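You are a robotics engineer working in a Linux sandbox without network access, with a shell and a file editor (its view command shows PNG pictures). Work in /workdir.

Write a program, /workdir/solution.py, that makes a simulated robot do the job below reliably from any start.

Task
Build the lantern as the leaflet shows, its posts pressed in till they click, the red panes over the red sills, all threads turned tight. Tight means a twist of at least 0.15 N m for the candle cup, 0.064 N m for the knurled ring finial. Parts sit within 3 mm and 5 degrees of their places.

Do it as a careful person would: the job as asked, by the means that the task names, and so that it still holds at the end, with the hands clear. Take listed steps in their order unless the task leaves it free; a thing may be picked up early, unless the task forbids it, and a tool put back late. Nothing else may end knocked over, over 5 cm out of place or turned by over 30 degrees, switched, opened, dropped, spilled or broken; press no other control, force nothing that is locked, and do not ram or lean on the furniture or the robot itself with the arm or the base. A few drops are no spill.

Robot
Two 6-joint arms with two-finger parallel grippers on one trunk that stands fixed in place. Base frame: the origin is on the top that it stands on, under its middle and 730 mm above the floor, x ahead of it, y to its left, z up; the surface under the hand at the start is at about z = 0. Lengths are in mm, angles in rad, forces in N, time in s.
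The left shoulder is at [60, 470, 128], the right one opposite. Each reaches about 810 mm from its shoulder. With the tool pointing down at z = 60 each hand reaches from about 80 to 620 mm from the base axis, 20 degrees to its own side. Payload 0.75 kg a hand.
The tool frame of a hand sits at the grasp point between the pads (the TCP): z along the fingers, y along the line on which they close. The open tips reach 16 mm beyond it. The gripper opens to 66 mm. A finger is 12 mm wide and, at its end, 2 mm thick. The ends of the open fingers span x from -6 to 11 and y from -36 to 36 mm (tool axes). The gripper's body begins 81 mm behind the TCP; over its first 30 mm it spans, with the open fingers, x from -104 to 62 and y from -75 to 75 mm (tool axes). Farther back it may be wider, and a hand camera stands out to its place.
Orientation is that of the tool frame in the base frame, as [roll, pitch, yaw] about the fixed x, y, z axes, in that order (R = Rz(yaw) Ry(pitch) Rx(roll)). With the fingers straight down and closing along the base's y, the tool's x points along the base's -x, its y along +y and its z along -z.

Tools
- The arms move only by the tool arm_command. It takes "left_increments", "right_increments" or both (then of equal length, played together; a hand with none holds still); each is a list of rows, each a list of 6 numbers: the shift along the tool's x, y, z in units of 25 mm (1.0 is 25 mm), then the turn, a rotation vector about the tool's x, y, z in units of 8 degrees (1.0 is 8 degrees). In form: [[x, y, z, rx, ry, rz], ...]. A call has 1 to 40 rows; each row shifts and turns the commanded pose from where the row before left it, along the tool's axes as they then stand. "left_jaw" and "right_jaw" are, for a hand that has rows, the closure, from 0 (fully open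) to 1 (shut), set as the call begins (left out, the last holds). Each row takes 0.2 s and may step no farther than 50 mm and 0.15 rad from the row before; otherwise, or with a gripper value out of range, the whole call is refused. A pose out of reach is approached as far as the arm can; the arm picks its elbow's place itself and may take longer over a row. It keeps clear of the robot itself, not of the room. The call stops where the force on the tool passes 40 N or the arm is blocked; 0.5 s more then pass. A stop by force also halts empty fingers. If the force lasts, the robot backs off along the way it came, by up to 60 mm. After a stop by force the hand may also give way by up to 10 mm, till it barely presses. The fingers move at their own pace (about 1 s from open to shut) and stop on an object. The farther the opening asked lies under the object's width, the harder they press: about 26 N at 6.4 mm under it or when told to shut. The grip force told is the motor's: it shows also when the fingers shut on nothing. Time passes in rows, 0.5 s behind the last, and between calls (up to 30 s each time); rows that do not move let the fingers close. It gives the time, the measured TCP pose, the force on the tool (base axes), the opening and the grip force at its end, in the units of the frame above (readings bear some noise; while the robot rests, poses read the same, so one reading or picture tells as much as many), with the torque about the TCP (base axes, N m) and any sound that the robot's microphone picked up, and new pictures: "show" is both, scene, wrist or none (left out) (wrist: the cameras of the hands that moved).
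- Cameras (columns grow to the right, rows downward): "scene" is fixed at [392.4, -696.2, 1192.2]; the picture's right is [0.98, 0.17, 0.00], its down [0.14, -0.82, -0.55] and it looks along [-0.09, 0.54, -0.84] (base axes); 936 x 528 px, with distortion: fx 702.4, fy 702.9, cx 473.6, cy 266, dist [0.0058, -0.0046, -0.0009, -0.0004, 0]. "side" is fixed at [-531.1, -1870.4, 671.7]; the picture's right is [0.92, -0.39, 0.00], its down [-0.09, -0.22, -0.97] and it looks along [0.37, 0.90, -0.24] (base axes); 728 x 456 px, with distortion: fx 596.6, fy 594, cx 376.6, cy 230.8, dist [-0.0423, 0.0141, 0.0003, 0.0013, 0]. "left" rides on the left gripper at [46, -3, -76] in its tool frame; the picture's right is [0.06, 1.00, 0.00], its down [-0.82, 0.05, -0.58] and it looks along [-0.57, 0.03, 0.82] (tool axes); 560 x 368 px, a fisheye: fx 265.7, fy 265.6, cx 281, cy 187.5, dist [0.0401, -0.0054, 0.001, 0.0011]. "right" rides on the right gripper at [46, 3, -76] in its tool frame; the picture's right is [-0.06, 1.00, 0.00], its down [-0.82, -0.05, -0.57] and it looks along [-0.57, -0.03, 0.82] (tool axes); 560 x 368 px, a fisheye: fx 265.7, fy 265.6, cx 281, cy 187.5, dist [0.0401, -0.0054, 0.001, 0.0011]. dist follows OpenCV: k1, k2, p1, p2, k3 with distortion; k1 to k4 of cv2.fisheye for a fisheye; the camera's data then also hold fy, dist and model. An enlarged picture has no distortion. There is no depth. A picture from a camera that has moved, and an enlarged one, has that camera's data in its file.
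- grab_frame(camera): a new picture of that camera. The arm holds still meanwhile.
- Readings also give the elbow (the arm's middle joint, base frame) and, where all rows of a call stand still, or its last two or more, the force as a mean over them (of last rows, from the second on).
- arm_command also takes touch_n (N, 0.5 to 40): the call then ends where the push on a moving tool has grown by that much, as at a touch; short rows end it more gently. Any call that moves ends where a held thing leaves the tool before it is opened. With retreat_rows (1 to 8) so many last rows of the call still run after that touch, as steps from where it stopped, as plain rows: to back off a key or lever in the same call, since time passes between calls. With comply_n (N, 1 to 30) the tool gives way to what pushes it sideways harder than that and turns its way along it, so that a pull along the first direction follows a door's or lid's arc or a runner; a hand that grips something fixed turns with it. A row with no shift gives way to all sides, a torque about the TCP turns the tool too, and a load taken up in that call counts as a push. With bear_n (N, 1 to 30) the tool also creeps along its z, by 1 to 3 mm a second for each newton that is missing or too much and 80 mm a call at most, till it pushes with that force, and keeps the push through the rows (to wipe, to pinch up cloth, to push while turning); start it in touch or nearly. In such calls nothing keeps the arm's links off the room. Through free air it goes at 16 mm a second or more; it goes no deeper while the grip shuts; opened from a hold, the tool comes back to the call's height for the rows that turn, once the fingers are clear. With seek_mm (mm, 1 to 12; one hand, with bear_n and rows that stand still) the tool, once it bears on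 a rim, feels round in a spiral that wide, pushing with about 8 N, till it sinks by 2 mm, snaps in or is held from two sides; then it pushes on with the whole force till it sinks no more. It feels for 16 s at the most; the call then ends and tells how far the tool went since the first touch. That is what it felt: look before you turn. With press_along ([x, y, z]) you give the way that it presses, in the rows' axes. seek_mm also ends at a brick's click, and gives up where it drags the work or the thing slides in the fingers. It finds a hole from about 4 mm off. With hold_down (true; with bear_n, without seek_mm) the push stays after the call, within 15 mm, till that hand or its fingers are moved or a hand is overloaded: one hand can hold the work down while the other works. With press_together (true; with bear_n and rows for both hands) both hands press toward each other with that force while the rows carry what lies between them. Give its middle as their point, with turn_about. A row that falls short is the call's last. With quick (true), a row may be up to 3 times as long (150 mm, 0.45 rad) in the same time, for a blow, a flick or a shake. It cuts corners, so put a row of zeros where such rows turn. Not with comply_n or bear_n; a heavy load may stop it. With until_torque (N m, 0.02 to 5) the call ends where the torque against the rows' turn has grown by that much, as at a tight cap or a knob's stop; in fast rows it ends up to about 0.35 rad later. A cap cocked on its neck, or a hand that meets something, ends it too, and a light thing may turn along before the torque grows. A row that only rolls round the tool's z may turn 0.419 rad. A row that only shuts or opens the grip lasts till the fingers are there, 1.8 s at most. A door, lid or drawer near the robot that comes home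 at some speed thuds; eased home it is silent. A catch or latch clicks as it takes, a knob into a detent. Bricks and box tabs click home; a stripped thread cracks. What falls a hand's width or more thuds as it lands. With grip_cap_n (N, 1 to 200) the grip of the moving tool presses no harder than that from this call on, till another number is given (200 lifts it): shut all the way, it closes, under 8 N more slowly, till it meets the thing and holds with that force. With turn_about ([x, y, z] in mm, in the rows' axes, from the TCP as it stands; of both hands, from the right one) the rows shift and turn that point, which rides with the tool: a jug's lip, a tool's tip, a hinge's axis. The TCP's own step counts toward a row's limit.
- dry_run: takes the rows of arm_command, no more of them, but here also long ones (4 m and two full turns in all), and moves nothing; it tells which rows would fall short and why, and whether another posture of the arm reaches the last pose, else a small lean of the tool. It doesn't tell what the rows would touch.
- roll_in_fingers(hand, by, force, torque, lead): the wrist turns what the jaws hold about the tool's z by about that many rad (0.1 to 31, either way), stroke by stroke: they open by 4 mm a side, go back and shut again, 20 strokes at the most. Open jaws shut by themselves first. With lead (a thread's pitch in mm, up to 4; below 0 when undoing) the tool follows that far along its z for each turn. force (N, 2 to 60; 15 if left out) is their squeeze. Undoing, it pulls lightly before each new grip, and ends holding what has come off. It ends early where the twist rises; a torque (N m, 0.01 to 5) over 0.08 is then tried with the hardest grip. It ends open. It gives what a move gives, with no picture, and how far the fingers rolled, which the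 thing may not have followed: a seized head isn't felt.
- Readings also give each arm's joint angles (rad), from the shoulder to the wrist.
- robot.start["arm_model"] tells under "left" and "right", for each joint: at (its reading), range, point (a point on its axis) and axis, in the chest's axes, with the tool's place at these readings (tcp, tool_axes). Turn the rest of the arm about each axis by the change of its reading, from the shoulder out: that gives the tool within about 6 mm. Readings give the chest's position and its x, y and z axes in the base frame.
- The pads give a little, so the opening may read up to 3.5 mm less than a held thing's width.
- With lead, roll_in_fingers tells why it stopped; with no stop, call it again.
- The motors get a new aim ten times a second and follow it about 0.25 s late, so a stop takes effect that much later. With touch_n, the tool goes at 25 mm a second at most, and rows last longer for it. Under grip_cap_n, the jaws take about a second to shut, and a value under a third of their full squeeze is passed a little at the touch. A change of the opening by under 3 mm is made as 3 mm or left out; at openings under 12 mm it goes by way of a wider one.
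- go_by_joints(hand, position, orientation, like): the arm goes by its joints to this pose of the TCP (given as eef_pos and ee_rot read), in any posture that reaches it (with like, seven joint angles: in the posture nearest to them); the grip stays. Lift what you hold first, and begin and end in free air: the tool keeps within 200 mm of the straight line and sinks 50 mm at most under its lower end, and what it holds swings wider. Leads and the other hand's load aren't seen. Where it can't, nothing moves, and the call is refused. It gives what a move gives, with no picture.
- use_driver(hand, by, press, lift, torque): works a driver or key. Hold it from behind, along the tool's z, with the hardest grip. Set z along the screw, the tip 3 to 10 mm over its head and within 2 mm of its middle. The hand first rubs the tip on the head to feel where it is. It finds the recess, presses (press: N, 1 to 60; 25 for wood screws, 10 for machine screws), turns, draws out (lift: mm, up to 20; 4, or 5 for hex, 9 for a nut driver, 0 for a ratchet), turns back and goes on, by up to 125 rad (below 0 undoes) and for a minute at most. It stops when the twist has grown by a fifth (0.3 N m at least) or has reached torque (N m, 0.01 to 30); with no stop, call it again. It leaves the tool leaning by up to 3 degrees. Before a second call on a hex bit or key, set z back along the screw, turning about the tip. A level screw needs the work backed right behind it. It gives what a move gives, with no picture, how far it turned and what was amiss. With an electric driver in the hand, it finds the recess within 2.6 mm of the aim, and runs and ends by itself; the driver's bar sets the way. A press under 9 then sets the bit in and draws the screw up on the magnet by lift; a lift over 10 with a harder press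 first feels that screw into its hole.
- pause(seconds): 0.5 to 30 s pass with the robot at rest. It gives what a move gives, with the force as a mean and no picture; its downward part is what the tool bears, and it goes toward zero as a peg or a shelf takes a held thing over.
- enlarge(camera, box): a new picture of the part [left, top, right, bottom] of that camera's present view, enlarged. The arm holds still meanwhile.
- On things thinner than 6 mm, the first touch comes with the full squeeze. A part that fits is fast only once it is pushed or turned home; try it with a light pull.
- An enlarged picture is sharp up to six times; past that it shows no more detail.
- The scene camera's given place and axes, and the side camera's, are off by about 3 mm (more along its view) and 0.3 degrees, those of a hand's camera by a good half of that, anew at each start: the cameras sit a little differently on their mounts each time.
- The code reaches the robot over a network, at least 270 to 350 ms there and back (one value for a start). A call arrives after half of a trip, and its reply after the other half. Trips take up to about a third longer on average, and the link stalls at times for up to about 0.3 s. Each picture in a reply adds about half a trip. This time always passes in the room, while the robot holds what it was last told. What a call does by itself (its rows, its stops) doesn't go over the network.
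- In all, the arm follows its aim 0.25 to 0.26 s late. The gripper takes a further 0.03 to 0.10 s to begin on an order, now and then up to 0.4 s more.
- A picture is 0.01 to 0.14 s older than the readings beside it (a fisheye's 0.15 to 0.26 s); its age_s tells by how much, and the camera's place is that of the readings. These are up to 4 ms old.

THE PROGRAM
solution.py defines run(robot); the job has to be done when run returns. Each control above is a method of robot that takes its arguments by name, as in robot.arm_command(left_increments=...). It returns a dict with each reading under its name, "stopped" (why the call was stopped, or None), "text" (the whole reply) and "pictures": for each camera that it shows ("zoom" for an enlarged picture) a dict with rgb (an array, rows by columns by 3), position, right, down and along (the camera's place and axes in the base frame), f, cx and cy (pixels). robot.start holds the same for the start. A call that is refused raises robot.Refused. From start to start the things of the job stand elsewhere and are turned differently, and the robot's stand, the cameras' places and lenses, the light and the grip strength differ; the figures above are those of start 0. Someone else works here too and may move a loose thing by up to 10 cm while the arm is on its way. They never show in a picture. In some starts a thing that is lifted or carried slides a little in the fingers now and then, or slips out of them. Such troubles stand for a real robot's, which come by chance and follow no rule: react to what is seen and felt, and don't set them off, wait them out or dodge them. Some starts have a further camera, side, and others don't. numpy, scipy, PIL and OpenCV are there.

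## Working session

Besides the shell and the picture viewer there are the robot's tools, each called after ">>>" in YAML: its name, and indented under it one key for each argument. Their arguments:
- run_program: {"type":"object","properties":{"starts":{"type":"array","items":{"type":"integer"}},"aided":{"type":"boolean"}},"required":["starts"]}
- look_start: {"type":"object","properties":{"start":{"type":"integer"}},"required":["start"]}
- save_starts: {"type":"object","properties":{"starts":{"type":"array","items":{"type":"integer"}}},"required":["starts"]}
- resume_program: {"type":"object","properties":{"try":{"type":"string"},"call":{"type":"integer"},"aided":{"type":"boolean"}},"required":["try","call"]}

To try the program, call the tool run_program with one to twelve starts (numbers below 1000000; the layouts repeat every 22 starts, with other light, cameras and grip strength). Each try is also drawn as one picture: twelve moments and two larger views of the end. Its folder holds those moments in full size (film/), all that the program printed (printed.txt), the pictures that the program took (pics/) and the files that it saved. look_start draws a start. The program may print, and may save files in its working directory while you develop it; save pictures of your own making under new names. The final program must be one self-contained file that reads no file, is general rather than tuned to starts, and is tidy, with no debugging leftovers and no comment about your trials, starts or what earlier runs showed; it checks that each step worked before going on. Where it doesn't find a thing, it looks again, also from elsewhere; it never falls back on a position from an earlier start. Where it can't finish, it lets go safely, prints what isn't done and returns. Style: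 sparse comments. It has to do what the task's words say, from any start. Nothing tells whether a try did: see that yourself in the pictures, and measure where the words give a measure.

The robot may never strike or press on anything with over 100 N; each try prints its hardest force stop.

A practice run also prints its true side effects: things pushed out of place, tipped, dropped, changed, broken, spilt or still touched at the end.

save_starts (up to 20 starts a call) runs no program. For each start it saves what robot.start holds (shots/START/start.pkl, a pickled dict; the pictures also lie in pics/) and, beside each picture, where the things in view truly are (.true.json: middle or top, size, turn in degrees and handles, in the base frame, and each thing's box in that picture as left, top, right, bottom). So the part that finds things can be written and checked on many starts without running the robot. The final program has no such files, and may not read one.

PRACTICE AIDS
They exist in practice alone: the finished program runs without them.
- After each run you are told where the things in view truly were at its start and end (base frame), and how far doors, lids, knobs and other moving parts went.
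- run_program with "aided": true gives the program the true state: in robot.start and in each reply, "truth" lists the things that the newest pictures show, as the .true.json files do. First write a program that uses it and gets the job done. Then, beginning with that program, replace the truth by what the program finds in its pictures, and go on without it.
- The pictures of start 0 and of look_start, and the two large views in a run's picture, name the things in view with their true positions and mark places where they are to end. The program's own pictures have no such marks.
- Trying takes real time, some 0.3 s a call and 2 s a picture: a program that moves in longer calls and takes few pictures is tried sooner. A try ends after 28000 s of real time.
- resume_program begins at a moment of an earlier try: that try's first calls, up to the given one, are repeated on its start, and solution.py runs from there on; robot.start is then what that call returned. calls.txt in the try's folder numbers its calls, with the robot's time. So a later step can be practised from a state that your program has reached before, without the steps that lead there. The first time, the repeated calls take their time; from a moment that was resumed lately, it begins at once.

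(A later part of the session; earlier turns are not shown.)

```bash
cd /workdir && cat src/f_kinds.py src/g_bench.py
```

```text
# ---------------------------------------------------------------- how each kind of part is gripped

UNFIT = 100.0


class Kind:
    """A kind of part: the tilts at which it may be laid down, and others at which it may be found.

    grips: (width, yaws, contacts, cost), where cost(lean, contact) rates a grip for placing."""

    def __init__(self, shape, turns, safe, likely, *grips, axis=EX):
        def ways(tilts, step):
            return [rz(yaw * DEG) @ rot(axis * tilt * DEG) for tilt in tilts
                    for yaw in range(0, 360 if tilt % 180 else 360 // turns, step)]

        self.shape, self.turns, self.grips = shape, pose(rz(around(turns))), []
        self.lies, self.rests = ways(safe, 45), ways(safe + likely, 15)
        for width, yaws, contacts, cost in grips:
            for yaw, lean in grid(yaws, range(-170, 181, 10)):
                for contact in contacts:
                    G = pose(down(yaw * DEG, lean * DEG), contact) @ shift(-PAD)
                    P, half = apply(inv(G), shape.points), EY * (width / 2 + 1)
                    if PALM.distance(P, 9).min() > 6 and min(FINGERS[0].distance(P - half, 9).min(),
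                                                             FINGERS[1].distance(P + half, 9).min()) > 0:
                        self.grips.append((G, width, cost(lean, contact)))


def prefer(value, best, low, high, rate):
    return rate * abs(value - best) if low <= value <= high else UNFIT


def on_axis(*heights):
    return [(0, 0, z) for z in heights]


POSTS = Kind(POST, 6, [90], [0, 75, 105], (18.4, [30], on_axis(102, 80, 56, 32),
             lambda lean, at: prefer(lean, 20, 0, 60, 0.1) + prefer(at[2], 102, 50, 110, 0.05)))
PANES = Kind(PANE, 2, [90], [0, 75], (2, [90], [(0, y, z) for y in (-12, 0, 12) for z in (91, 50, 15)],
                             lambda lean, at: prefer(lean, 10, -60, 60, 0.03) + prefer(at[2], 91, 80, 100, 0) + abs(at[1]) / 12),
             (58, [0], on_axis(90, 50, 15), lambda lean, at: 4 + prefer(lean, 20, -60, 70, 0.03) + prefer(at[2], 90, 80, 100, 0)), axis=EY)
CUPS = Kind(CUP, 24, [0], [46, 180], (44.4, [0], on_axis(22), lambda lean, at: prefer(lean, 10, -40, 50, 0.05)))
CANDLES = Kind(CANDLE, 24, [0, 90], [180], (36, [0], on_axis(32, 12),
                                          lambda lean, at: prefer(lean, 20, -60, 70, 0.04) + prefer(at[2], 32, 30, 40, 0)))
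RINGS = Kind(RING, 6, [0], [], (11.35, [0], [(0, SILL_CIRCLE, 6.5)], lambda lean, at: prefer(lean, 10, -40, 50, 0.05)),
             (11.35, [0], [(0, -SILL_CIRCLE, 6.5)], lambda lean, at: prefer(lean, 10, -40, 50, 0.05)))
DOMES = Kind(DOME, 6, [0], [8], (23.8, [0, 20, 40], on_axis(77), lambda lean, at: prefer(lean, 25, -30, 80, 0.04)))
FINIALS = Kind(FINIAL, 2, [0, 104], [], (24.2, range(0, 180, 30), on_axis(8), lambda lean, at: prefer(lean, 45, -30, 95, 0.03)),
               (28.4, [90], [(0, y, 28) for y in (-2, 2)], lambda lean, at: UNFIT))


# ---------------------------------------------------------------- the bench: what stands where, and ways round it

FAR, UNSEEN_HEIGHT = 45.0, 135.0
ROOM = blocks_shape(500, ((-900, 900), (-900, 900), (-80, -BOARD_TOP)), ((400, 500), (-900, 900), (-20, 1000)),
                    ((315, 400), (-900, 310), (290, 400)), ((-900, 900), (580, 680), (-20, 1000)),
                    ((-900, -192), (536, 600), (332, 384)),
                    [(x, y, z) for x, z in ((176, -10), (325, 262), (380, 262), (380, -10)) for y in (-235, 235)])
MAST = blocks_shape(500, np.vstack([polygon(58, 8), polygon(58, 8, 110), polygon(40, 8, 700, at=(-60, 0, 0))]))
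PEDESTAL = blocks_shape(500, np.vstack([polygon(108, 8, z) for z in (0, 20)]), ((-205, -70), (-50, 50), (0, 70)),
                        np.vstack([polygon(66, 8, z) for z in (0, 165)]))
SIGHT = polar(1, -17 * DEG)[[1, 2, 0]]


class Thing:
    """firm: it may serve as a landmark; sunk: how deep it stands in a rack; last: where it was lost; home: where it was taken."""

    def __init__(self, name, shape, T=None, kind=None, firm=False, sunk=0.0):
        self.name, self.shape, self.T, self.kind, self.firm, self.sunk = name, shape, T, kind, firm, sunk
        self.placed, self.last, self.home = False, None, None

    def lose(self):
        self.T, self.last, self.firm = None, self.centre, False

    @property
    def figure(self):
        """Its shape without what depends on how far it has been screwed."""
        return KNURL if self.shape is FINIAL else self.shape

    @property
    def centre(self):
        return apply(self.T, self.shape.middle)

    @property
    def corners(self):
        return apply(self.T, self.shape.corners)


def kit_at(T):
    """The board with the things that have set places on it."""
    things = [Thing('board', BOARD, T, firm=True), Thing('base', BASE, T @ pose(rz(30 * DEG)), firm=True)]
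    things += [Thing('post', POST, T @ pose(rz(30 * DEG), (x, y, 0)), POSTS, True, POST_RACK[4]) for x, y in POST_HOLES]
    return things + [Thing('pane', PANE, T @ pose(ry(-1.5 * DEG), (x, y, 0)), PANES, False, PANE_RACK[4]) for x, y in PANE_SLOTS]


def models(things):
    return [(t.shape, t.T) for t in things]


def find_kit(views):
    """Where the board lies."""
    best = None
    for x, y in grid((300, 400), (-70, 40, 150)):
        T = shift((x, y, BOARD_TOP))
        fit = Fit(views, models(kit_at(T)), T, (40, 40, 3, 0.004, 0.004, 0.12), polish=False)
        best = fit if best is None or fit.match > best.match else best
    return Fit(views, models(kit_at(best.T)), best.T, (6, 6, 5, 0.005, 0.005, 0.015)).T


def strain(Q):
    """How awkward each posture is; endless beyond the joints' limits."""
    room = np.minimum(Q - JOINT_LOW, JOINT_HIGH - Q)
    cost = 30 * (np.maximum(0.3 - room, 0) ** 2).sum(-1) + 0.6 * Q[..., 3] ** 2 + 0.3 * Q[..., 5] ** 2
    return np.where(room.min(-1) > 0, cost, np.inf)


def cheapest(bounds, price, most=np.inf):
    """The lowest price and its index; prices are dear to work out, and none lies under its bound."""
    best = most, None
    for i in np.argsort(bounds):
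        if bounds[i] >= best[0]:
            break
        cost = price(i)
        best = (cost, i) if cost < best[0] else best
    return best


def arc(a, b):
    return norm((b - a) * [400, 500, 350, 120, 200, 80])


class Bench:
    def __init__(self, robot):
        self.robot, self.things, self.heard = robot, [], set()
        self.arms = [Arm(robot, name, self.heard) for name in ('left', 'right')]
        self.random = np.random.default_rng(0)

    def other(self, arm):
        return self.arms[arm is self.arms[0]]

    def free_arm(self, at):
        """The arm to look at a place with."""
        arm = self.arms[int(at[1] < 0)]
        return self.other(arm) if arm.held else arm

    def standing(self, but=()):
        """All things whose place is known; those in a hand go with it."""
        for arm in self.arms:
            if arm.held:
                arm.held.T = arm.tool() @ arm.hold
        return [t for t in self.things if t.T is not None and t not in but]

    # ------------------------------------------------------------ looking

    def picture(self, arm, points=None):
        """A picture from a hand, enlarged round some points if they are given."""
        arm.lens.T = arm.tool() @ arm.camera_on_tool()
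        if points is None:
            view = View(self.robot.grab_frame(camera=arm.name)['pictures'][arm.name])
        else:
            view = View(self.robot.enlarge(camera=arm.name, box=arm.lens.box(points))['pictures']['zoom'])
        view.T, view.arm = arm.lens.T, arm
        view.blockers = [(s, inv(view.T) @ T, 1.5) for s, T in arm.parts()[3:] + self.other(arm).parts()]
        return view

    def look(self, arm, points=None, marks=None):
        """A picture whose camera has been placed by the things that stand firm in it."""
        view = self.picture(arm, points)
        marks = marks or [t for t in self.standing() if t.firm]
        spread = 1.5 * arm.spread()
        others = models(self.standing(marks))
        for search in (False, True)[int(spread[:3].max() > 5):]:
            fit = Fit([view], models(marks), shift(arm.tool()[:3, 3]), spread, others, search)
            if search:
                fit = Fit([view], models(marks), fit.frame, spread, others, False, 4, fit.x)
            if fit.count < 40 or fit.score > 0.5:
                break
        view.score, view.cov = fit.score if fit.count >= 40 else 0, np.diag(spread ** 2)
        if view.score > 0.4:
            view.T, view.cov = inv(fit.M) @ view.T, fit.cov
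            arm.learn(view.T, fit.info)
        return view

    def vantage(self, arm, points, distance=220, rise=60 * DEG, company=None, shun=()):
        """Takes a hand's camera to where it sees these points well, if it is not at such a place already."""
        centre = points.mean(0)
        yaw, lean, far = grid(np.arange(-90, 91, 15) * DEG, np.arange(-60, 91, 15) * DEG, (0.85, 1, 1.25, 1.6)).T
        T = pose(down(yaw + heading(centre - arm.chain.shoulder), lean), centre)
        Q = np.vstack([arm.q, arm.solve(T @ shift(-arm.mount[:3, 3] - distance * far[:, None] * SIGHT))])
        eyes = apply(arm.tool(Q), arm.mount[:3, 3])
        sight = unit(centre - eyes)
        bounds = strain(Q) + 3 * np.abs(np.log(norm(centre - eyes) / distance)) + arc(arm.q, Q) / 400
        bounds += 10 * (np.arcsin(-sight[:, 2]) - rise) ** 2
        bounds += sum(8 * np.maximum(np.abs(sight @ unit(centre - eye)) - 0.6, 0) for eye in shun)
        if any(t.T is None for t in self.things):
            bounds[arm.tool(Q)[:, 2, 3] < UNSEEN_HEIGHT] = np.inf
        bounds[0] += -1 if sight[0] @ arm.tool()[:3, :3] @ SIGHT > np.cos(13 * DEG) else np.inf
        screens = self.other(arm).parts() + models(t for t in self.standing() if norm(t.centre - centre) > 1)

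        def price(i):
            if self.clearance(arm, Q[i], company=company).min() < (16 if i == 0 else 22):
                return np.inf
            hidden = [s.hides(apply(inv(U), eyes[i]), apply(inv(U), points), -1) for s, U in screens]
            return bounds[i] + 6 * np.any(hidden, 0).mean()

        best = cheapest(bounds, price)[1]
        if best is None:
            raise Trouble('no place to look from')
        if best:
            self.travel(arm, Q[best], jaw=None if arm.held else JAW)

    # ------------------------------------------------------------ keeping clear

    def clearance(self, arm, Q, opening=None, but=(), company=None, laden=True):
        """The room round the arm at each set of joint angles; company stands in for the other arm."""
        Q, other = np.reshape(Q, (-1, 6)), self.other(arm)
        parts = arm.parts(Q, opening) + ([(arm.held.shape, arm.tool(Q) @ arm.hold)] if arm.held and laden else [])
        P = np.concatenate([apply(T, shape.points) for shape, T in parts], 1)
        berth = np.repeat([12, 10, 5, 0, 0, 0][:len(parts)], [len(shape.points) for shape, T in parts])
        hand = berth < 10
        least = UPPER_ARM.distance(apply(inv(parts[0][1]), P[:, hand]).reshape(-1, 3), FAR).reshape(len(Q), -1).min(1)
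        obstacles = models(self.standing([*but, arm.held, other.held])) + [(ROOM, self.things[0].T), (MAST, np.eye(4))]
        obstacles += [(PEDESTAL, a.foot) for a in self.arms]
        for shape, T in obstacles + (other.bulk() if company is None else company):
            near = norm(P - apply(T, shape.middle)) < norm(shape.high - shape.middle) + FAR
            near &= hand | (shape is not PEDESTAL)
            if near.any():
                d = np.full(near.shape, FAR + 12)
                d[near] = shape.distance(apply(inv(T), P[near]), FAR)
                least = np.minimum(least, (d - berth).min(1))
        return np.minimum(least, FAR)

    def route(self, arm, goal, opening=None, margin=20):
        """A path of joint angles from here to the goal that keeps clear of everything, or None."""
        ends = np.array([arm.q, goal])
        openings = {arm.opening, arm.opening if opening is None else opening}

        def room(Q):
            return np.min([self.clearance(arm, Q, o) for o in openings], 0)

        tips, tight = arm.tool(ends)[:, :3, 3], room(ends)

        def free(a, b):
            Q = np.linspace(a, b, int(arc(a, b) / 16) + 2)
            for part in (Q[2::5], Q):
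                needed = (tight - 1.5 + 0.15 * norm(arm.tool(part)[:, None, :3, 3] - tips)).min(1)
                if len(part) and (room(part) < np.minimum(margin, needed)).any():
                    return False
            return True

        if free(*ends):
            return [goal]
        trees = [[[ends[0]]], [[ends[1]]]]
        for attempt in range(160):
            tree, rest = trees[attempt % 2], trees[1 - attempt % 2]
            branch = tree[self.random.integers(len(tree))] if attempt > 20 else tree[0]
            wide = min(1.0, attempt // 2 / 20)
            rise = shift(EZ * self.random.uniform(40, 110)) @ arm.tool(branch[-1])
            via = arm.solve(rise) + wide * self.random.normal(size=6) * [0.25, 0.15, 0.25, 0.2, 0.3, 0.4]
            via = np.clip(via, JOINT_LOW, JOINT_HIGH)
            if free(branch[-1], via):
                tree.append(branch + [via])
                for other in sorted(rest, key=lambda b: arc(b[-1], via))[:3]:
                    if free(via, other[-1]):
                        path = tree[-1] + other[::-1]
                        return (path[::-1] if attempt % 2 else path)[1:]

    def travel(self, arm, goal, jaw=None, insist=True):
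        """Takes an arm through free air to these joint angles; the other one makes way if it has to."""
        other = self.other(arm)
        arm.bias = np.eye(4)
        path = self.route(arm, goal, jaw)
        if path is None and insist:
            self.park(other)
            path = self.route(arm, goal, jaw) or self.route(arm, goal, jaw, 8)
        if path is None:
            raise Trouble('no clear way for the %s arm' % arm.name)
        if not arm.follow(path, jaw=jaw):
            raise Trouble('the %s arm was stopped: %s' % (arm.name, arm.reply['stopped']))

    def park(self, arm):
        at = np.array([350, np.sign(arm.chain.shoulder[1]) * 340, 270])
        goal = arm.solve(pose(down(heading(at - arm.chain.shoulder), 15 * DEG), at))
        if arc(arm.q, goal) > 40:
            self.travel(arm, goal, insist=False)

    def make_way(self, arm, Q):
        """Parks the other arm if it is where this one is going to be."""
        other = self.other(arm)
        if self.clearance(other, other.q, company=[p for q in Q for p in arm.bulk(q)]).min() < 16:
            self.park(other)
```

```bash
cd /workdir && cat src/h_find.py src/i_hands.py
```

```text
# ---------------------------------------------------------------- finding loose parts

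CELL = 90.0
CELLS = grid(np.arange(30, 650, CELL), np.arange(-585, 650, CELL), [18])
LOOKOUTS = np.array([(440, 420, 0), (250, 440, 0), (170, 290, 0), (200, 70, 0), (170, -120, 0), (190, -350, 0),
                     (420, -330, 0), (400, -60, 0), (400, 140, 0), (420, 560, 0), (300, -520, 0), (60, 100, 0)], float)


def slide_scores(view, shape, T, slides, spread):
    """How well a shape's outline fits, in its poorer directions above all, at each of many shifts."""
    size = norm(shape.high - shape.low) * view.scale(T[:3, 3])
    P, D, weight = outline(view, shape, T, (), max(3, size / 16), bare=True)
    uv, _, normal = normals(view, P, D)
    slant = heading(normal)
    slopes = np.array([view.project(P + e) - view.project(P - e) for e in (EX, EY)], np.float32) / 2
    u, v = np.moveaxis((uv + 0.5).astype(np.float32) + np.tensordot(slides[:, :2].astype(np.float32), slopes, 1), -1, 0)
    u, v = np.clip(u, 0, view.size[0] - 1).astype(int), np.clip(v, 0, view.size[1] - 1).astype(int)
    met = edge_maps(view, spread)[np.round(slant * 8 / np.pi).astype(int) % 8, v, u] / 100
    sectors = weight[:, None] * np.cos(slant[:, None] - around(4) / 2) ** 8
    return np.sqrt(np.maximum(met @ (sectors / (sectors.sum(0) + 1)), 0)).mean(1) ** 2


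class Finder(Bench):
    def ground(self, p):
        """The height of what a thing at p would lie on."""
        return BOARD_TOP * (np.abs(apply(inv(self.things[0].T), p)[..., :2]) < BOARD.high[:2]).all(-1)

    def screens(self, but=()):
        """All known solids that may stand between a camera and the table."""
        fixed = [(ROOM, self.things[0].T), (MAST, np.eye(4))] + [(PEDESTAL, a.foot) for a in self.arms]
        return models(self.standing(but)) + fixed

    def in_sight(self, view, P, but=()):
        eye = view.T[:3, 3]
        seen = view.inside(view.project(P), 6) & (unit(P - eye) @ view.T[:3, 2] > 0.4) & (norm(P - eye) < 560)
        for shape, T in self.screens(but) + [(s, view.T @ U) for s, U, _ in view.blockers]:
            if seen.any():
                seen[seen] = ~shape.hides(apply(inv(T), eye), apply(inv(T), P[seen]), 0)
        return seen

    def lying_way(self, thing, R, at, ground):
        """The pose in which a thing rests, turned by R, with its middle over a point."""
        return pose(R, np.r_[(at - R @ thing.shape.middle)[:2], ground - (thing.shape.corners @ R[2]).min()])

    def guesses(self, view, thing, places=CELLS, width=CELL):
        """Fits of a thing in a picture, within squares round some places; the best first."""
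        shape, found = thing.shape, []
        size = norm(shape.high - shape.low)
        for at in places:
            step = max(size / 40, 2.2 / view.scale(at))
            slides = grid(*[np.arange(-width / 2, width / 2, step)] * 2, [0])
            slides = slides[self.in_sight(view, at + slides, [thing])]
            spread = next((s for s in (2.5, 4, 6) if step * view.scale(at) < s), 10)
            for ground in np.unique(self.ground(at + slides)):
                some = slides[self.ground(at + slides) == ground]
                for R in thing.kind.rests:
                    T = self.lying_way(thing, R, at, ground)
                    scores = slide_scores(view, shape, T, some, spread)
                    found.append((scores.max(), shift(some[scores.argmax()]) @ T))
        fits, others = [], self.screens([thing])
        for _, T in sorted(found, key=lambda f: -f[0])[:60]:
            frame = shift(apply(T, shape.middle))
            if len(fits) < 12 and sum(norm(f.frame[:3, 3] - frame[:3, 3]) < size / 2 for f in fits) < 4:
                fits.append(Fit([view], [(shape, T)], frame, (3, 3, 3, 0.1, 0.1, 0.12), others))
        return sorted((f for f in fits if f.count > 15), key=lambda f: -f.proof)

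    def closer(self, arm, thing, T):
        """The best fit of a thing near pose T in an enlarged picture."""
        at = apply(T, thing.shape.middle)
        view = self.picture(arm, at + 1.3 * (apply(T, thing.shape.corners) - at))
        return next(iter(self.guesses(view, thing, [at], 30)), None)

    def hunches(self, arm, view, thing):
        """Likely finds of a thing in a hand's picture that also stand up in enlarged ones."""
        tried, found = [], []
        for guess in self.guesses(view, thing):
            at = apply(guess.T, thing.shape.middle)
            if guess.proof > 0.33 and len(tried) < 2 and all(norm(at - p) > 20 for p in tried):
                tried.append(at)
                fit = self.closer(arm, thing, guess.T)
                if fit and fit.proof > 0.42:
                    found.append((thing, fit))
        return found

    def confirm(self, arm, thing, hunch):
        """Accepts a find if it is borne out from another side."""
        corners = apply(hunch.T, thing.shape.corners)
        if any(t.kind and norm(t.centre - corners.mean(0)) < 25 for t in self.standing()):
            return
        self.vantage(arm, corners, 240, 55 * DEG, shun=[hunch.views[0].T[:3, 3]])
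        self.look(arm)
        fit = self.closer(arm, thing, hunch.T)
        if fit and fit.proof > max(0.42, 1.02 - hunch.proof):
            thing.T, thing.sunk = fit.T, 0.0

    def search(self, things, near=None):
        """Looks over the table from one place after another till these things are found."""
        lookouts = LOOKOUTS if near is None else np.vstack([near * [1, 1, 0], LOOKOUTS[np.argsort(norm(LOOKOUTS - near))]])
        for rise in (75 * DEG, 50 * DEG):
            for at in lookouts:
                missing = [thing for thing in things if thing.T is None]
                if not missing:
                    return
                arm = self.free_arm(at)
                with suppress(Trouble):
                    self.vantage(arm, polygon(60, 8, 20, at=at), 290, rise)
                    view = self.look(arm)
                    hunches = [hunch for thing in missing for hunch in self.hunches(arm, view, thing)]
                    for thing, hunch in sorted(hunches, key=lambda h: -h[1].proof):
                        if thing.T is None:
                            self.confirm(arm, thing, hunch)


# ---------------------------------------------------------------- taking and placing

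STANDOFF, LIFT, HOVER = 45.0, 24.0, 14.0
IN_HAND = np.array([3, 1.5, 3, 0.03, 0.07, 0.03])


def spare(width):
    return min(width + 18, JAW)


class Seat:
    """Where a part belongs on its carrier, in any of some poses.

    Coming down, the part meets it at height depth, is caught below height entry, and is let go at height drop or lower."""

    def __init__(self, carrier, local, depth=0.0, entry=0.0, width=20.0, within=1.0, drop=0.0):
        self.carrier, self.local, self.width, self.within = carrier, local, width, within
        self.depth, self.entry, self.drop = depth, entry, drop
        self.final, self.part = carrier.placed, None

    @property
    def poses(self):
        return self.carrier.T @ self.local

    def mouth(self, more=0.0):
        """Points round the place where the part goes in."""
        r = self.width + more
        return self.poses[0][:3, 3] + np.vstack([polygon(r, 6, self.depth + z) for z in (1 - 0.4 * more, 0.5 * r + 10)])

    def error(self, T):
        """How far pose T is from the nearest of the seat's; a round part may be turned any way."""
        errors = gap(self.poses, T)
        return errors[norm(errors[:, 3:]).argmin()] * [1, 1, 1, 1, 1, len(self.local) <= 6]

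    def nearest(self, T):
        return moved(T, -self.error(T))

    def has_caught(self, T):
        error = self.error(T)
        return error[2] < self.entry and norm(error[:2]) < 4


class Hands(Finder):
    def lantern(self):
        return [t for t in self.things if t.placed]

    def stations(self, arm, tools, rise):
        """Joint angles for coming in along the fingers, gripping and lifting, and how awkward they are."""
        Q = arm.solve(np.stack([tools @ shift(-EZ * d) for d in (STANDOFF, STANDOFF / 2, 0)]
                               + [shift(EZ * h) @ tools for h in (rise / 2, rise)], -3))
        smooth = np.abs(np.diff(Q, axis=-2)).max((-1, -2)) < 0.7
        return Q, np.where(smooth, strain(Q).max(-1), np.inf)

    def best_turn(self, arm, thing, tools, width, rise, least=0.5):
        Q, bounds = self.stations(arm, tools, rise)

        def price(i):
            room = self.clearance(arm, Q[i, 2], spare(width), [thing], [], False)[0]
            if room > least:
                room = min(room, self.clearance(arm, Q[i], spare(width), [thing], [], False).min())
            return bounds[i] + 12 / (room - least + 1.5) if room > least else np.inf
        return cheapest(bounds, price)

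    def plan(self, thing, seat, most=UNFIT):
        """The cost of the arm and grip that best serve a thing both where it lies and at a seat, and that choice."""
        kind, choices = thing.kind, []
        lowered, rise = shift(EZ * seat.drop) @ seat.poses, seat.depth + HOVER - seat.drop
        for arm in self.arms:
            for G, width, cost in kind.grips:
                cost = cost if seat.final else min(0.3 * cost, 2)
                if cost < UNFIT:
                    ends = (thing.T @ kind.turns @ G, width, thing.sunk + LIFT), (lowered @ G, width, rise)
                    bound = cost + sum(self.stations(arm, e[0], e[2])[1].min() for e in ends)
                    choices.append([bound, cost, arm, G, width, ends])

        def price(i):
            _, cost, arm, G, width, ends = choices[i]
            there, turn = self.best_turn(arm, thing, *ends[0])
            choices[i][3] = None if turn is None else kind.turns[turn] @ G
            return np.inf if turn is None else cost + there + self.best_turn(arm, thing, *ends[1])[0]

        cost, best = cheapest([c[0] for c in choices], price, most)
        return cost, best is not None and choices[best][2:5]

    def refit(self, thing, view, sigma, shape=None):
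        return Fit([view], [(shape or thing.shape, thing.T)], shift(thing.centre), sigma, models(self.standing([thing])))

    def approach(self, thing, arm, G, width):
        """Brings the open fingers close before a thing, measuring it on the way."""
        Q = self.stations(arm, thing.T @ G, thing.sunk + LIFT)[0]
        self.make_way(arm, Q)
        self.travel(arm, Q[0], jaw=spare(width))
        thing.firm = False
        for back, sigma in ((STANDOFF, 4), (18, 1.5)):
            if back < STANDOFF:
                arm.slide(thing.T @ G @ shift(-EZ * back))
            fit = self.refit(thing, self.look(arm), sigma * np.array([1, 1, 0.7, 0.01, 0.01, 0.02]))
            if fit.score < 0.35:
                thing.lose()
                raise Trouble('the %s is not where it was' % thing.name)
            thing.T = fit.T
            if norm(gap(arm.tool(), thing.T @ G @ shift(-EZ * back))[:3]) > 4:
                arm.slide(thing.T @ G @ shift(-EZ * back))

    def take(self, thing, arm, G, width):
        self.approach(thing, arm, G, width)
        arm.slide(thing.T @ G, pace=6)
        arm.settle(thing.T @ G, within=(1.5, 1.5, 1.5 * DEG), tries=3)
        arm.grip(0)
        if abs(arm.opening - width + 1.5) > 4 or arm.opening < 0.3:
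            thing.lose()
            raise Trouble('the fingers missed the %s' % thing.name)
        board = self.things[0]
        thing.home = Seat(board, inv(board.T) @ thing.T @ thing.kind.turns, thing.sunk, thing.sunk - 3, 30)
        arm.held, arm.hold, arm.least_opening = thing, inv(arm.tool()) @ thing.T, max(arm.opening - 5, 0.3)
        arm.hold[1, 3] += (inv(arm.hold @ G) @ np.r_[PAD, 1])[1]
        arm.slide(shift(EZ * (thing.sunk + LIFT)) @ arm.tool(), pace=8)
        self.inspect(arm)

    def inspect(self, arm, seat=None):
        """Measures where the held thing is: in the hand's own picture and, at a seat, in the other's too."""
        thing, marks = arm.held, seat and seat.final and self.lantern()
        view = self.look(arm, marks=marks)
        frame, others = arm.tool() @ shift(PAD), models(self.standing([thing]))
        fit = Fit([view], [(thing.shape, thing.T)], frame, IN_HAND, others)
        if fit.score < 0.45:
            fit = max(fit, Fit([view], [(thing.shape, thing.T)], frame, IN_HAND * [3, 1, 4, 1, 4, 2], others), key=lambda f: f.score)
        if seat:
            back = np.kron(np.eye(2), frame[:3, :3].T)
            cov = 2 * (fit.cov + back @ view.cov @ back.T) + np.diag(np.repeat([0.15, 0.001], 3) ** 2)
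            start = fit.T if fit.score > 0.35 else thing.T
            view = self.look(self.other(arm), seat.mouth(35), marks)
            fit = Fit([view], [(thing.shape, start)], frame, cov, others)
            if view.score < 0.4:
                raise Trouble('the place for the %s is not where it was' % thing.name)
        if fit.score > 0.3:
            arm.hold = inv(arm.tool()) @ fit.T
        return arm.tool() @ arm.hold

    def bring(self, arm, seat):
        """Takes the held thing over its seat, with the other hand watching; gives the pose chosen for it."""
        thing, other = arm.held, self.other(arm)
        tools, rise = shift(EZ * seat.drop) @ seat.poses @ inv(arm.hold), seat.depth + HOVER - seat.drop
        turn = self.best_turn(arm, thing, tools, arm.opening, rise, -2)[1]
        if turn is None:
            raise Trouble('the %s cannot be put in as it is held' % thing.name)
        Q = self.stations(arm, tools[turn], rise)[0]
        self.make_way(arm, Q)
        self.travel(arm, Q[-1])
        if seat.depth:
            self.vantage(other, seat.mouth(), 190 + seat.width, 30 * DEG, [p for q in Q[::2] for p in arm.bulk(q)],
                         [apply(arm.tool(), arm.mount[:3, 3])])
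        return seat.poses[turn]

    def line_up(self, arm, seat, point):
        """Steers the held thing, by eye, to just over a point that is given from its seat."""
        for attempt in range(5):
            T, before = self.inspect(arm, seat), arm.q
            error, J = seat.error(T) - np.r_[point, 0, 0, 0], arm.chain.jacobian(arm.q)[:, 1]
            aside = error[:2] - J[:2] / J[2] * error[2]
            ready = norm(aside) < seat.within and 1 < error[2] < 8 and norm(error[3:]) < 1.2 * DEG
            if ready or attempt == 4 or seat.has_caught(T):
                return
            if error[2] > 10 or error[2] < 0.5:
                arm.slide(shift(EZ * (5 - error[2]) - np.r_[error[:2], 0] * (error[2] > 0.5)) @ arm.tool(), pace=6)
            goal = shift(point) @ seat.nearest(T) @ inv(arm.hold)
            arm.settle(goal, arm.hold[:3, 3], above=4, within=(0.6 * seat.within, 1.8, 0.7 * DEG))
            if arm.q is before:
                return

    def insert(self, arm, seat):
        """Starts the held thing into its seat; where it sticks, it is raised and tried a little to one side."""
        self.bring(arm, seat)
        point = EZ * seat.depth
        for attempt in range(6):
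            self.line_up(arm, seat, point)
            T = arm.tool() @ arm.hold
            for push in range(2):
                if not seat.has_caught(T):
                    arm.dip(seat.error(T)[2] - seat.entry + (1 if push else 3))
                    T = self.inspect(arm, seat)
            if seat.has_caught(T):
                return
            height = seat.error(T)[2]
            point = polar(min(0.5 * attempt, 1.2), 2.4 * attempt, height if seat.entry < height < seat.depth else seat.depth)
        raise Trouble('the %s does not go in' % arm.held.name)

    def lower(self, arm, seat):
        """Guides a thing that has entered its seat down, as far as the fingers have room."""
        for stretch in range(5):
            T = arm.tool() @ arm.hold
            height = seat.error(T)[2]
            heights = np.linspace(height, 0.5, 30)
            tools = shift(EZ * heights[:, None]) @ seat.nearest(T) @ inv(arm.hold)
            room = self.clearance(arm, arm.solve(tools), spare(arm.opening), laden=False)
            last = np.flatnonzero(np.cumprod((room > 2.5) | (heights >= min(seat.drop, height)) | (not seat.drop)))[-1]
            if height - heights[last] < 1.5:
                return
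            arm.slide(tools[min(last, np.argmin(np.abs(height - 50 - heights)))], pace=5, free=False)
            if height - heights[last] < 50:
                return
            self.inspect(arm, seat)

    def let_go(self, arm):
        thing = arm.held
        thing.T, arm.held = arm.tool() @ arm.hold, None
        arm.grip(spare(arm.opening))
        return thing

    def withdraw(self, arm):
        ends = arm.tool() @ shift(np.outer(np.arange(5, STANDOFF + 1, 5), -EZ))
        arm.slide(ends[max(np.cumprod(within_limits(arm.solve(ends), 0.08)).sum() - 1, 0)])

    def set_down(self, arm, seat):
        if seat.depth:
            self.insert(arm, seat)
            self.lower(arm, seat)
        else:
            goal = self.bring(arm, seat)
            for height, pace in ((6, 6), (0, 3)):
                self.inspect(arm)
                arm.slide(shift(EZ * height) @ goal @ inv(arm.hold), pace)
            arm.settle(goal @ inv(arm.hold), within=(2, 1, 2 * DEG), tries=2)
        self.let_go(arm)
        self.withdraw(arm)

    def plan_past(self, coming, *job):
        """The plan for a time when some more things will be standing."""
        present = self.things
        self.things = [*present, *coming]
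        result = self.plan(*job)
        self.things = present
        return result

    def roomy_spots(self, thing, coming=()):
        spots = grid(np.arange(120, 500, 30), np.arange(-420, 450, 30), [30])
        solids = [(shape, T) for shape, T in self.screens([thing]) + models(coming) if shape not in (ROOM, BOARD)]
        room = np.min([shape.distance(apply(inv(T), spots), 200) for shape, T in solids], 0)
        rim = polygon(norm(thing.shape.high - thing.shape.middle) + 10, 8)
        level = np.ptp([self.ground(spots + step) for step in rim], axis=0) == 0
        return spots[np.argsort(norm(spots - [200, 0, 0]) / 8 - np.minimum(room, 110) * level)[:4]]

    def stop_at(self, thing, at, ways):
        board = self.things[0]
        return Seat(board, inv(board.T) @ np.array([self.lying_way(thing, R, at, self.ground(at)) for R in ways]))

    def lay_out(self, thing, seat, coming=()):
        """Lays a thing down in a roomy place, so that it can be taken in a grip that serves its seat."""
        T, best = thing.T, (UNFIT, None, None)
        for at in self.roomy_spots(thing, coming):
            for R in thing.kind.lies:
                stop = self.stop_at(thing, at, [R])
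                thing.T = stop.poses[0]
                later, choice = self.plan_past(coming, thing, seat, best[0])
                thing.T = T
                if choice:
                    first, choice = self.plan(thing, stop, best[0] - later)
                    best = (first + later, choice, stop) if choice else best
            if best[1]:
                self.take(thing, *best[1])
                return self.set_down(best[1][0], best[2])
        raise Trouble('no way to grip the %s' % thing.name)

    def put_aside(self, arm):
        """Puts the held thing back where it came from, or else on any free spot."""
        thing = arm.held
        for stop in [thing.home] + [self.stop_at(thing, at, thing.kind.lies) for at in self.roomy_spots(thing)]:
            with suppress(Trouble):
                return self.set_down(arm, stop)
            self.free(arm)
            if not arm.held:
                return

    def free(self, arm):
        """After a mishap: finds out whether the hand still holds its part, and backs an empty one away."""
        if arm.held:
            arm.least_opening = 0.0
            arm.grip(0)
            arm.least_opening = max(arm.opening - 5, 0.3)
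            if arm.opening < 0.3:
                self.let_go(arm).lose()
        if not arm.held and (arm.opening < JAW - 1 or self.clearance(arm, arm.q)[0] < 12):
            arm.grip(spare(arm.opening))
            with suppress(Trouble):
                self.withdraw(arm)
```

```bash
cd /workdir && cat src/j_job.py
```

```text
# ---------------------------------------------------------------- threads

PITCH = 1.0 / (2 * np.pi)  # mm per rad


class Spanner:
    """Screws a round part down with the fingers, stroke by stroke."""

    def __init__(self, job, seat, height, width):
        self.job, self.seat, self.thing, self.height, self.width = job, seat, seat.part, height, width
        options = []
        for arm in job.arms:
            yaws = heading(self.thing.centre - arm.chain.shoulder) + np.linspace(2.4, -2.4, 49)
            for lean in np.arange(0, 61, 10) * DEG:
                Q, before = (arm.solve(self.tools(yaws, lean) @ shift(-EZ * back)) for back in (0, 25))
                fine = (strain(Q) < 5) & within_limits(before)
                fine &= job.clearance(arm, Q, spare(width), [self.thing], []) > 1.5
                runs = np.split(np.arange(len(yaws)), np.flatnonzero(np.diff(fine)) + 1)
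                options += [(np.ptp(yaws[r]) - 1.5 * lean, arm, lean, yaws[r]) for r in runs if fine[r[0]] and len(r) > 6]
        if not options:
            raise Trouble('no room to turn the %s' % self.thing.name)
        self.arm, self.lean, yaws = max(options, key=lambda o: o[0])[1:]
        self.yaws, self.yaw = np.linspace(yaws[0], yaws[-1], round(np.ptp(yaws) / 0.28) + 1), yaws[0]
        job.make_way(self.arm, self.arm.solve(self.tools(self.yaws, self.lean)))
        job.travel(self.arm, self.arm.solve(self.tools(self.yaw, self.lean) @ shift(-EZ * 25)), jaw=spare(width))
        self.measure(2)
        self.arm.slide(self.tools(self.yaw, self.lean), pace=8)

    def tools(self, yaws, lean):
        return pose(down(yaws, lean), apply(self.thing.T, EZ * self.height)) @ shift(-PAD * [0.6, 1, 1])

    def measure(self, sigma=1.0):
        """How high the part stands over its seat."""
        job = self.job
        view = job.look(self.arm, marks=job.lantern())
        fit = job.refit(self.thing, view, [0.7 * sigma, 0.7 * sigma, sigma, 0.01, 0.01, 0.01], self.thing.figure)
        if view.score < 0.4 or fit.score < 0.35:
            raise Trouble('the %s is not where it was' % self.thing.name)
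        self.thing.T = fit.T
        return self.seat.error(fit.T)[2]

    def grasp(self, squeeze):
        self.arm.settle(self.tools(self.yaw, self.lean), within=(1, 1.5, 1.5 * DEG), tries=3)
        self.arm.grip(0, squeeze)

    def swing(self, yaw, sink=0.0):
        yaws = np.linspace(self.yaw, yaw, int(abs(yaw - self.yaw) / 0.08) + 2)[1:]
        path, self.yaw = self.arm.solve(shift(-EZ * sink) @ self.tools(yaws, self.lean)), yaw
        if not self.arm.follow(path, 38 - 10 * self.lean * bool(sink), free=not sink):
            raise Trouble('the hand was stopped at the %s' % self.thing.name)

    def turn(self, station):
        """Turns the part on to a station of the stroke; gives the twist that the wrist then feels."""
        self.swing(self.yaws[station], 2.5)
        if self.arm.opening < self.width - 4:
            raise Trouble('the fingers slid off the %s' % self.thing.name)
        return self.arm.reply[self.arm.name + '_torque'][2]

    def feel(self):
        return np.mean([self.job.robot.pause(seconds=0.5)[self.arm.name + '_torque'][2] for _ in range(3)])

    def rewind(self):
        self.arm.grip(spare(self.width))
        self.swing(self.yaws[0])

    def tighten(self, twist):
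        """Turns till the twist stands this far above that of the free-running thread, or the fingers only slip."""
        stations, lead = range(1, len(self.yaws)), PITCH * np.ptp(self.yaws)
        self.grasp(10)
        running = np.array([self.turn(station) for station in stations])
        running = np.polyval(np.polyfit(stations, running, 2 * bool(self.lean)), stations)
        heights, tight = [], False
        while not tight:
            self.rewind()
            heights.append(self.measure())
            if len(heights) * lead > 14:
                raise Trouble('the %s does not screw down' % self.thing.name)
            earlier = heights[:-int(np.ceil(1.2 / lead))]
            if earlier and earlier[-1] - heights[-1] < 0.3 and heights[-1] < 1:
                break
            if heights[-1] > lead + 0.6:
                self.grasp(10)
                self.turn(-1)
            else:
                self.grasp(20)
                tight = any(self.turn(s) > free + twist and self.feel() > free + twist for s, free in zip(stations, running))
        self.arm.grip(spare(self.width))
        self.job.withdraw(self.arm)


# ---------------------------------------------------------------- the job

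LANTERN = blocks_shape(500, np.vstack([polygon(r, 6, z) for r, z in ((89, 0), (80, 140), (50, 165), (15, 195))]))


def upright(turns, at, yaw=0.0):
    return pose(rz(yaw + around(turns)), at)


class Job(Hands):
    def __init__(self, robot):
        super().__init__(robot)
        self.loose = [Thing(name, kind.shape, None, kind) for name, kind in (
            ('dome', DOMES), ('crown ring', RINGS), ('candle', CANDLES), ('candle cup', CUPS), ('finial', FINIALS))]
        self.finial, self.base, self.first_red = self.loose[-1], None, None

    def survey(self):
        """Finds the board, in the scene's picture or else in a hand's, and then the loose parts."""
        scene = View(self.robot.grab_frame(camera='scene')['pictures']['scene'])
        scene.blockers = [(s, inv(scene.T) @ T, 8) for arm in self.arms for s, T in arm.parts()]
        for source in (None, *self.arms):
            for arm in self.arms:
                arm.forget()
            T = find_kit([self.picture(source) if source else scene])
            self.things = kit_at(pose(rz(heading(T[:3, 0])), [T[0, 3], T[1, 3], BOARD_TOP])) + self.loose
            if min(self.look(arm).score for arm in self.arms) > 0.45:
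                self.base = self.things[1]
                self.base.placed = True
                return self.search(self.loose)
        raise Trouble('the kit is nowhere to be seen')

    def redness(self, patches, normal, rise):
        """How red each patch, (thing, points on it), is; seen from where its face shows."""
        points = [apply(thing.T, P) for thing, P in patches]
        readings, arm, shun = [[] for _ in patches], self.free_arm(np.mean(points, (0, 1))), []
        for attempt in range(4):
            self.vantage(arm, np.vstack(points), 280, rise, shun=shun)
            view = self.look(arm)
            shun.append(view.T[:3, 3])
            for (thing, _), P, found in zip(patches, points, readings):
                facing = np.abs(unit(P - view.T[:3, 3]) @ thing.T[:3, :3] @ normal) > 0.25
                u, v = np.rint(view.project(P[self.in_sight(view, P, [thing]) & facing])).astype(int).T
                found += list(np.log((view.rgb[v, u, 0] + 10.0) / (view.rgb[v, u, 1] + 10.0)))
            values = np.array([np.median(found) if len(found) > 5 else np.nan for found in readings])
            if np.diff(np.sort(values))[2] > 0.15 and np.isfinite(values).all():
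                break
        return np.nan_to_num(values, nan=np.nanmean(values))

    def sort_panes(self):
        panes = [t for t in self.things if t.kind is PANES]
        red = self.redness([(t, grid([-2], range(-20, 21, 8), range(40, 95, 8))) for t in panes], EX, 45 * DEG)
        for pane, rank in zip(panes, np.argsort(np.argsort(red))):
            pane.name = 'red pane' if rank > 2 else 'brass pane'

    def sort_sills(self):
        top = grid(SILL_CIRCLE + np.array([-2, 0, 2]), range(-15, 16, 5), [SILL_TOP])
        red = self.redness([(self.base, top @ rz(a + 30 * DEG).T) for a in around(6)], EZ, 55 * DEG)
        self.first_red = int(red[1::2].sum() > red[::2].sum())

    def track(self, arm):
        """Finds the base anew, since it stands loose on the board; what is built on it goes along."""
        built, shun = self.lantern(), []
        for spread in (4, 8, 40, 40):
            if shun:
                self.vantage(arm, self.base.corners, 300, 55 * DEG, shun=shun[1:])
            view = self.look(arm, marks=[t for t in self.standing(built) if t.firm])
            shun.append(view.T[:3, 3])
            sigma, others = (spread, spread, 0.5, 0.003, 0.003, spread / 130), models(self.standing(built))
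            fit = Fit([view], models(built), self.base.T, sigma, others)
            if view.score > 0.45 and fit.score > 0.45 and fit.count > 80:
                level = motion(self.base.T, fit.x * [1, 1, 0, 0, 0, 1])
                for thing in built:
                    thing.T = level @ thing.T
                return
        raise Trouble('the base is nowhere to be seen')

    def face_wick(self, candle):
        """Makes sure which end of the candle has the wick."""
        arm = self.free_arm(candle.centre)
        self.vantage(arm, candle.corners, 200, 60 * DEG)
        self.look(arm)
        view, ends = self.picture(arm, candle.centre + 1.5 * (candle.corners - candle.centre)), []
        for T in (candle.T, candle.T @ pose(rx(np.pi), 2 * CANDLE.middle)):
            T = Fit([view], [(CANDLE, T)], shift(candle.centre), (3, 3, 3, 0.06, 0.06, 0.06)).T
            wick = Fit([view], [(WICK, T)], shift(apply(T, EZ * 48)), np.repeat([0.6, 0.05], 3), search=False, reach=6)
            ends.append((wick.score if wick.count > 2 else 0.45, T))
        candle.T = max(ends, key=lambda end: end[0])[1]

    # ------------------------------------------------------------ one part

    def sight_in(self, thing, seat, shun=()):
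        """Looks whether a thing stands in or near a seat, and notes its pose if so."""
        T = seat.poses[0] if thing.T is None else seat.nearest(thing.T)
        arm, corners = self.free_arm(T[:3, 3]), apply(T, thing.shape.corners)
        self.vantage(arm, corners, 260, 45 * DEG, shun=shun)
        view = self.look(arm, np.vstack([corners, seat.mouth(35)]), seat.final and self.lantern())
        frame, others = shift(apply(T, thing.shape.middle)), models(self.standing([thing]))
        fit = Fit([view], [(thing.figure, shift(EZ * 3) @ T)], frame, (2, 2, 5, 0.04, 0.04, 0.04), others)
        if fit.score > 0.55:
            thing.T, thing.sunk = fit.T, max(seat.depth - seat.error(fit.T)[2], 0)
        return fit.score > 0.55

    def recover_part(self, part, seat):
        """Finds a lost part: it may have fallen into its seat, or back into its rack, or lie on the table."""
        for place in (seat, part.home):
            if part.last is not None and place and norm((place.poses[0][:3, 3] - part.last)[:2]) < 30:
                if self.sight_in(part, place):
                    seat.part = part if seat.has_caught(part.T) else None
                    return
        self.search([part], part.last)

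    def fetch(self, parts, seat):
        """Gets the handiest of some like parts into a hand."""
        if parts[0].kind is CANDLES and (parts[0].T[2, 2] < 0.9 or parts[0].last is not None):
            self.face_wick(parts[0])
        for attempt in range(2):
            best = UNFIT, None, None
            for part in parts:
                cost, choice = self.plan(part, seat, best[0])
                best = (cost, choice, part) if choice else best
            if best[1]:
                return self.take(best[2], *best[1])
            self.lay_out(parts[0], seat)
        raise Trouble('no way to grip the %s' % parts[0].name)

    def verify(self, arm, seat):
        """Checks that the part sits in its seat, first from where this hand's camera is."""
        part = seat.part
        view = self.look(arm, np.vstack([part.corners, seat.mouth(20)]), self.lantern())
        part.T = seat.nearest(part.T)
        fit = self.refit(part, view, [1, 1, 4, 0.015, 0.015, 0.03], part.figure)
        part.T, seen, shun = fit.T, view.score > 0.4 and fit.score > 0.55 and fit.count > 15, [view.T[:3, 3]]
        for attempt in range(3):
            error = gap(seat.nearest(part.T) @ shift(part.shape.middle), part.T @ shift(part.shape.middle))
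            if seen and norm(error[:3]) < 2.3 and norm(error[3:]) < 3.5 * DEG:
                part.T, part.placed, part.firm = seat.nearest(part.T), True, True
                return
            if attempt < 2:
                seen = self.sight_in(part, seat, shun)
                shun.append(self.free_arm(part.centre).lens.T[:3, 3])
        if part.kind not in (CUPS, FINIALS, POSTS):
            seat.part = None
        raise Trouble('the %s does not sit in its place' % part.name)

    def mount(self, name, seat, finish):
        parts = [t for t in self.things if t.name == name and not t.placed]
        for part in parts:
            if part.T is None and not seat.part:
                self.recover_part(part, seat)
        arm = None
        if not seat.part:
            parts = [part for part in parts if part.T is not None]
            if not parts:
                raise Trouble('the %s is nowhere to be seen' % name)
            if not self.holder():
                self.fetch(parts, seat)
            arm = self.holder()
            self.heard.clear()
            self.insert(arm, seat)
            if arm.held.kind in (CUPS, FINIALS):
                arm.dip(2)
            else:
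                self.lower(arm, seat)
            seat.part = self.let_go(arm)
        elif not self.sight_in(seat.part, seat) or not seat.has_caught(seat.part.T):
            seat.part.lose()
            seat.part = None
            raise Trouble('the %s has left its place' % name)
        watcher = finish(arm, seat)
        self.verify(watcher, seat)
        with suppress(Trouble):
            self.track(watcher)

    def holder(self):
        return next((arm for arm in self.arms if arm.held), None)

    # Each finish takes the hand that has just let go, if any, and gives the arm best placed to check the result.

    def leave(self, arm, seat):
        if not arm:
            return self.free_arm(seat.part.centre)
        self.withdraw(arm)
        return self.other(arm)

    def press_home(self, arm, seat):
        """Takes a post by its pin, so that the fingertips bear on its shoulder, and presses till it clicks."""
        post, height = seat.part, POST_SHOULDER + 8.0
        post.T = seat.nearest(post.T)
        if not arm:
            choice = self.plan(post, seat)[1]
            if not choice:
                raise Trouble('no room to press the post')
            arm = choice[0]
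            self.approach(post, *choice)
        tool = arm.tool()
        R = down(heading(tool[:3, 1]) - np.pi / 2, min(np.arccos(-tool[2, 2]), 30 * DEG))
        for attempt in range(6):
            if 'snap' in self.heard:
                break
            tool = pose(R, apply(seat.nearest(post.T), EZ * height)) @ shift(-PAD)
            if attempt:
                self.look(arm, marks=self.lantern())
            arm.slide(tool, pace=8)
            arm.settle(tool, within=(1, 1, 1.5 * DEG))
            arm.grip(0)
            if 2.5 < arm.opening < 8:
                self.bear_down(arm)
            else:
                height += 2 if arm.opening > 8 else -2
            arm.grip(32)
        self.withdraw(arm)
        if 'snap' not in self.heard:
            raise Trouble('the post has not clicked')
        return self.other(arm)

    def bear_down(self, arm):
        start = arm.tool()[:3, 3]
        for force in range(6, 35, 4):
            if 'snap' in self.heard or not arm.follow([arm.q], push=-EZ * force):
                break
            if norm(arm.tool()[:3, 3] - start) > 8 or arm.opening < 2:
                break
        arm.follow([arm.q], free=False)

    def screw_down(self, arm, seat):
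        self.leave(arm, seat)
        height, width, twist = (22, 44.4, 0.21) if seat.part.kind is CUPS else (9, 24.2, 0.12)
        spanner = Spanner(self, seat, height, width)
        spanner.tighten(twist)
        return spanner.arm

    # ------------------------------------------------------------ all parts

    def finial_seat(self):
        return Seat(self.base, upright(24, EZ * (DOME_SEAT + DOME_NECK)), DOME_STUD - DOME_NECK, 6.9, 14, 0.7)

    def ready_finial(self):
        """Moves the finial away while there is room, if the lantern would later be in the way of the hand."""
        seat, coming = self.finial_seat(), [Thing('lantern', LANTERN, self.base.T)]
        if self.holder():
            self.put_aside(self.holder())
        self.search([self.finial], self.finial.last)
        if self.finial.T is not None and not self.plan_past(coming, self.finial, seat, 14)[1]:
            self.lay_out(self.finial, seat, coming)

    def steps(self):
        """The leaflet's steps: the part, its seat, and what is left to do once it is in."""
        base, left = self.base, self.arms[0].chain.shoulder
        yield 'candle cup', Seat(base, upright(24, EZ * CUP_FOOT), STUD_TOP - CUP_FOOT, 5.8, 24, 0.7), self.screw_down
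        yield 'candle', Seat(base, upright(24, EZ * (CUP_FOOT + 14)), 16, 12, 24), self.leave
        for a in sorted(around(6), key=lambda a: -norm(apply(base.T, polar(POST_CIRCLE, a)) - left)):
            yield 'post', Seat(base, upright(6, polar(POST_CIRCLE, a, POST_FOOT)), SOCKET_TOP - POST_FOOT, 8.5, 12, 1.4), self.press_home
        self.persist(self.sort_sills)
        for k in sorted(range(6), key=lambda k: -abs(base.T[:3, :3] @ polar(1, (k * 60 + 30) * DEG) @ [1, 1.7, 0])):
            a = (k * 60 + 30) * DEG
            seat = Seat(base, upright(2, polar(SILL_CIRCLE, a, SILL_TOP), a), POST_FOOT + POST_LENGTH - SILL_TOP, 98, 34, 0.8, 28)
            yield 'red pane' if k % 2 == self.first_red else 'brass pane', seat, self.leave
        yield 'crown ring', Seat(base, upright(6, EZ * RING_SEAT), 9, 5, 70), self.leave
        yield 'dome', Seat(base, upright(6, EZ * DOME_SEAT), DOME_PLATE, 3.5, 70), self.leave
        yield 'finial', self.finial_seat(), self.screw_down

    def persist(self, task, *details, tries=6):
        """Tries a task again after each mishap; a grip that has failed twice is given up."""
        for attempt in range(tries):
            try:
                if attempt:
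                    self.track(self.free_arm(self.base.centre))
                    if attempt % 2 == 0 and self.holder():
                        self.put_aside(self.holder())
                return task(*details)
            except (Trouble, self.robot.Refused) as mishap:
                trouble = Trouble(mishap)
                for arm in self.arms:
                    self.free(arm)
        raise trouble

    def prepare(self):
        self.survey()
        self.persist(self.sort_panes)
        self.persist(self.track, self.arms[1])
        with suppress(Trouble):
            self.persist(self.ready_finial, tries=3)

    def build(self):
        self.prepare()
        for step in self.steps():
            self.persist(self.mount, *step)

    def stand_back(self):
        for arm in self.arms:
            with suppress(Trouble):
                if arm.held:
                    self.put_aside(arm)
                self.park(arm)


def run(robot):
    job = Job(robot)
    try:
        job.build()
        print('The lantern is built.')
    except Trouble as trouble:
        left = [thing.name for thing in job.things or job.loose if thing.kind and not thing.placed]
        print('Not finished: %s. Not in place: %s.' % (trouble, ', '.join(left)))
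    finally:
        job.stand_back()
```

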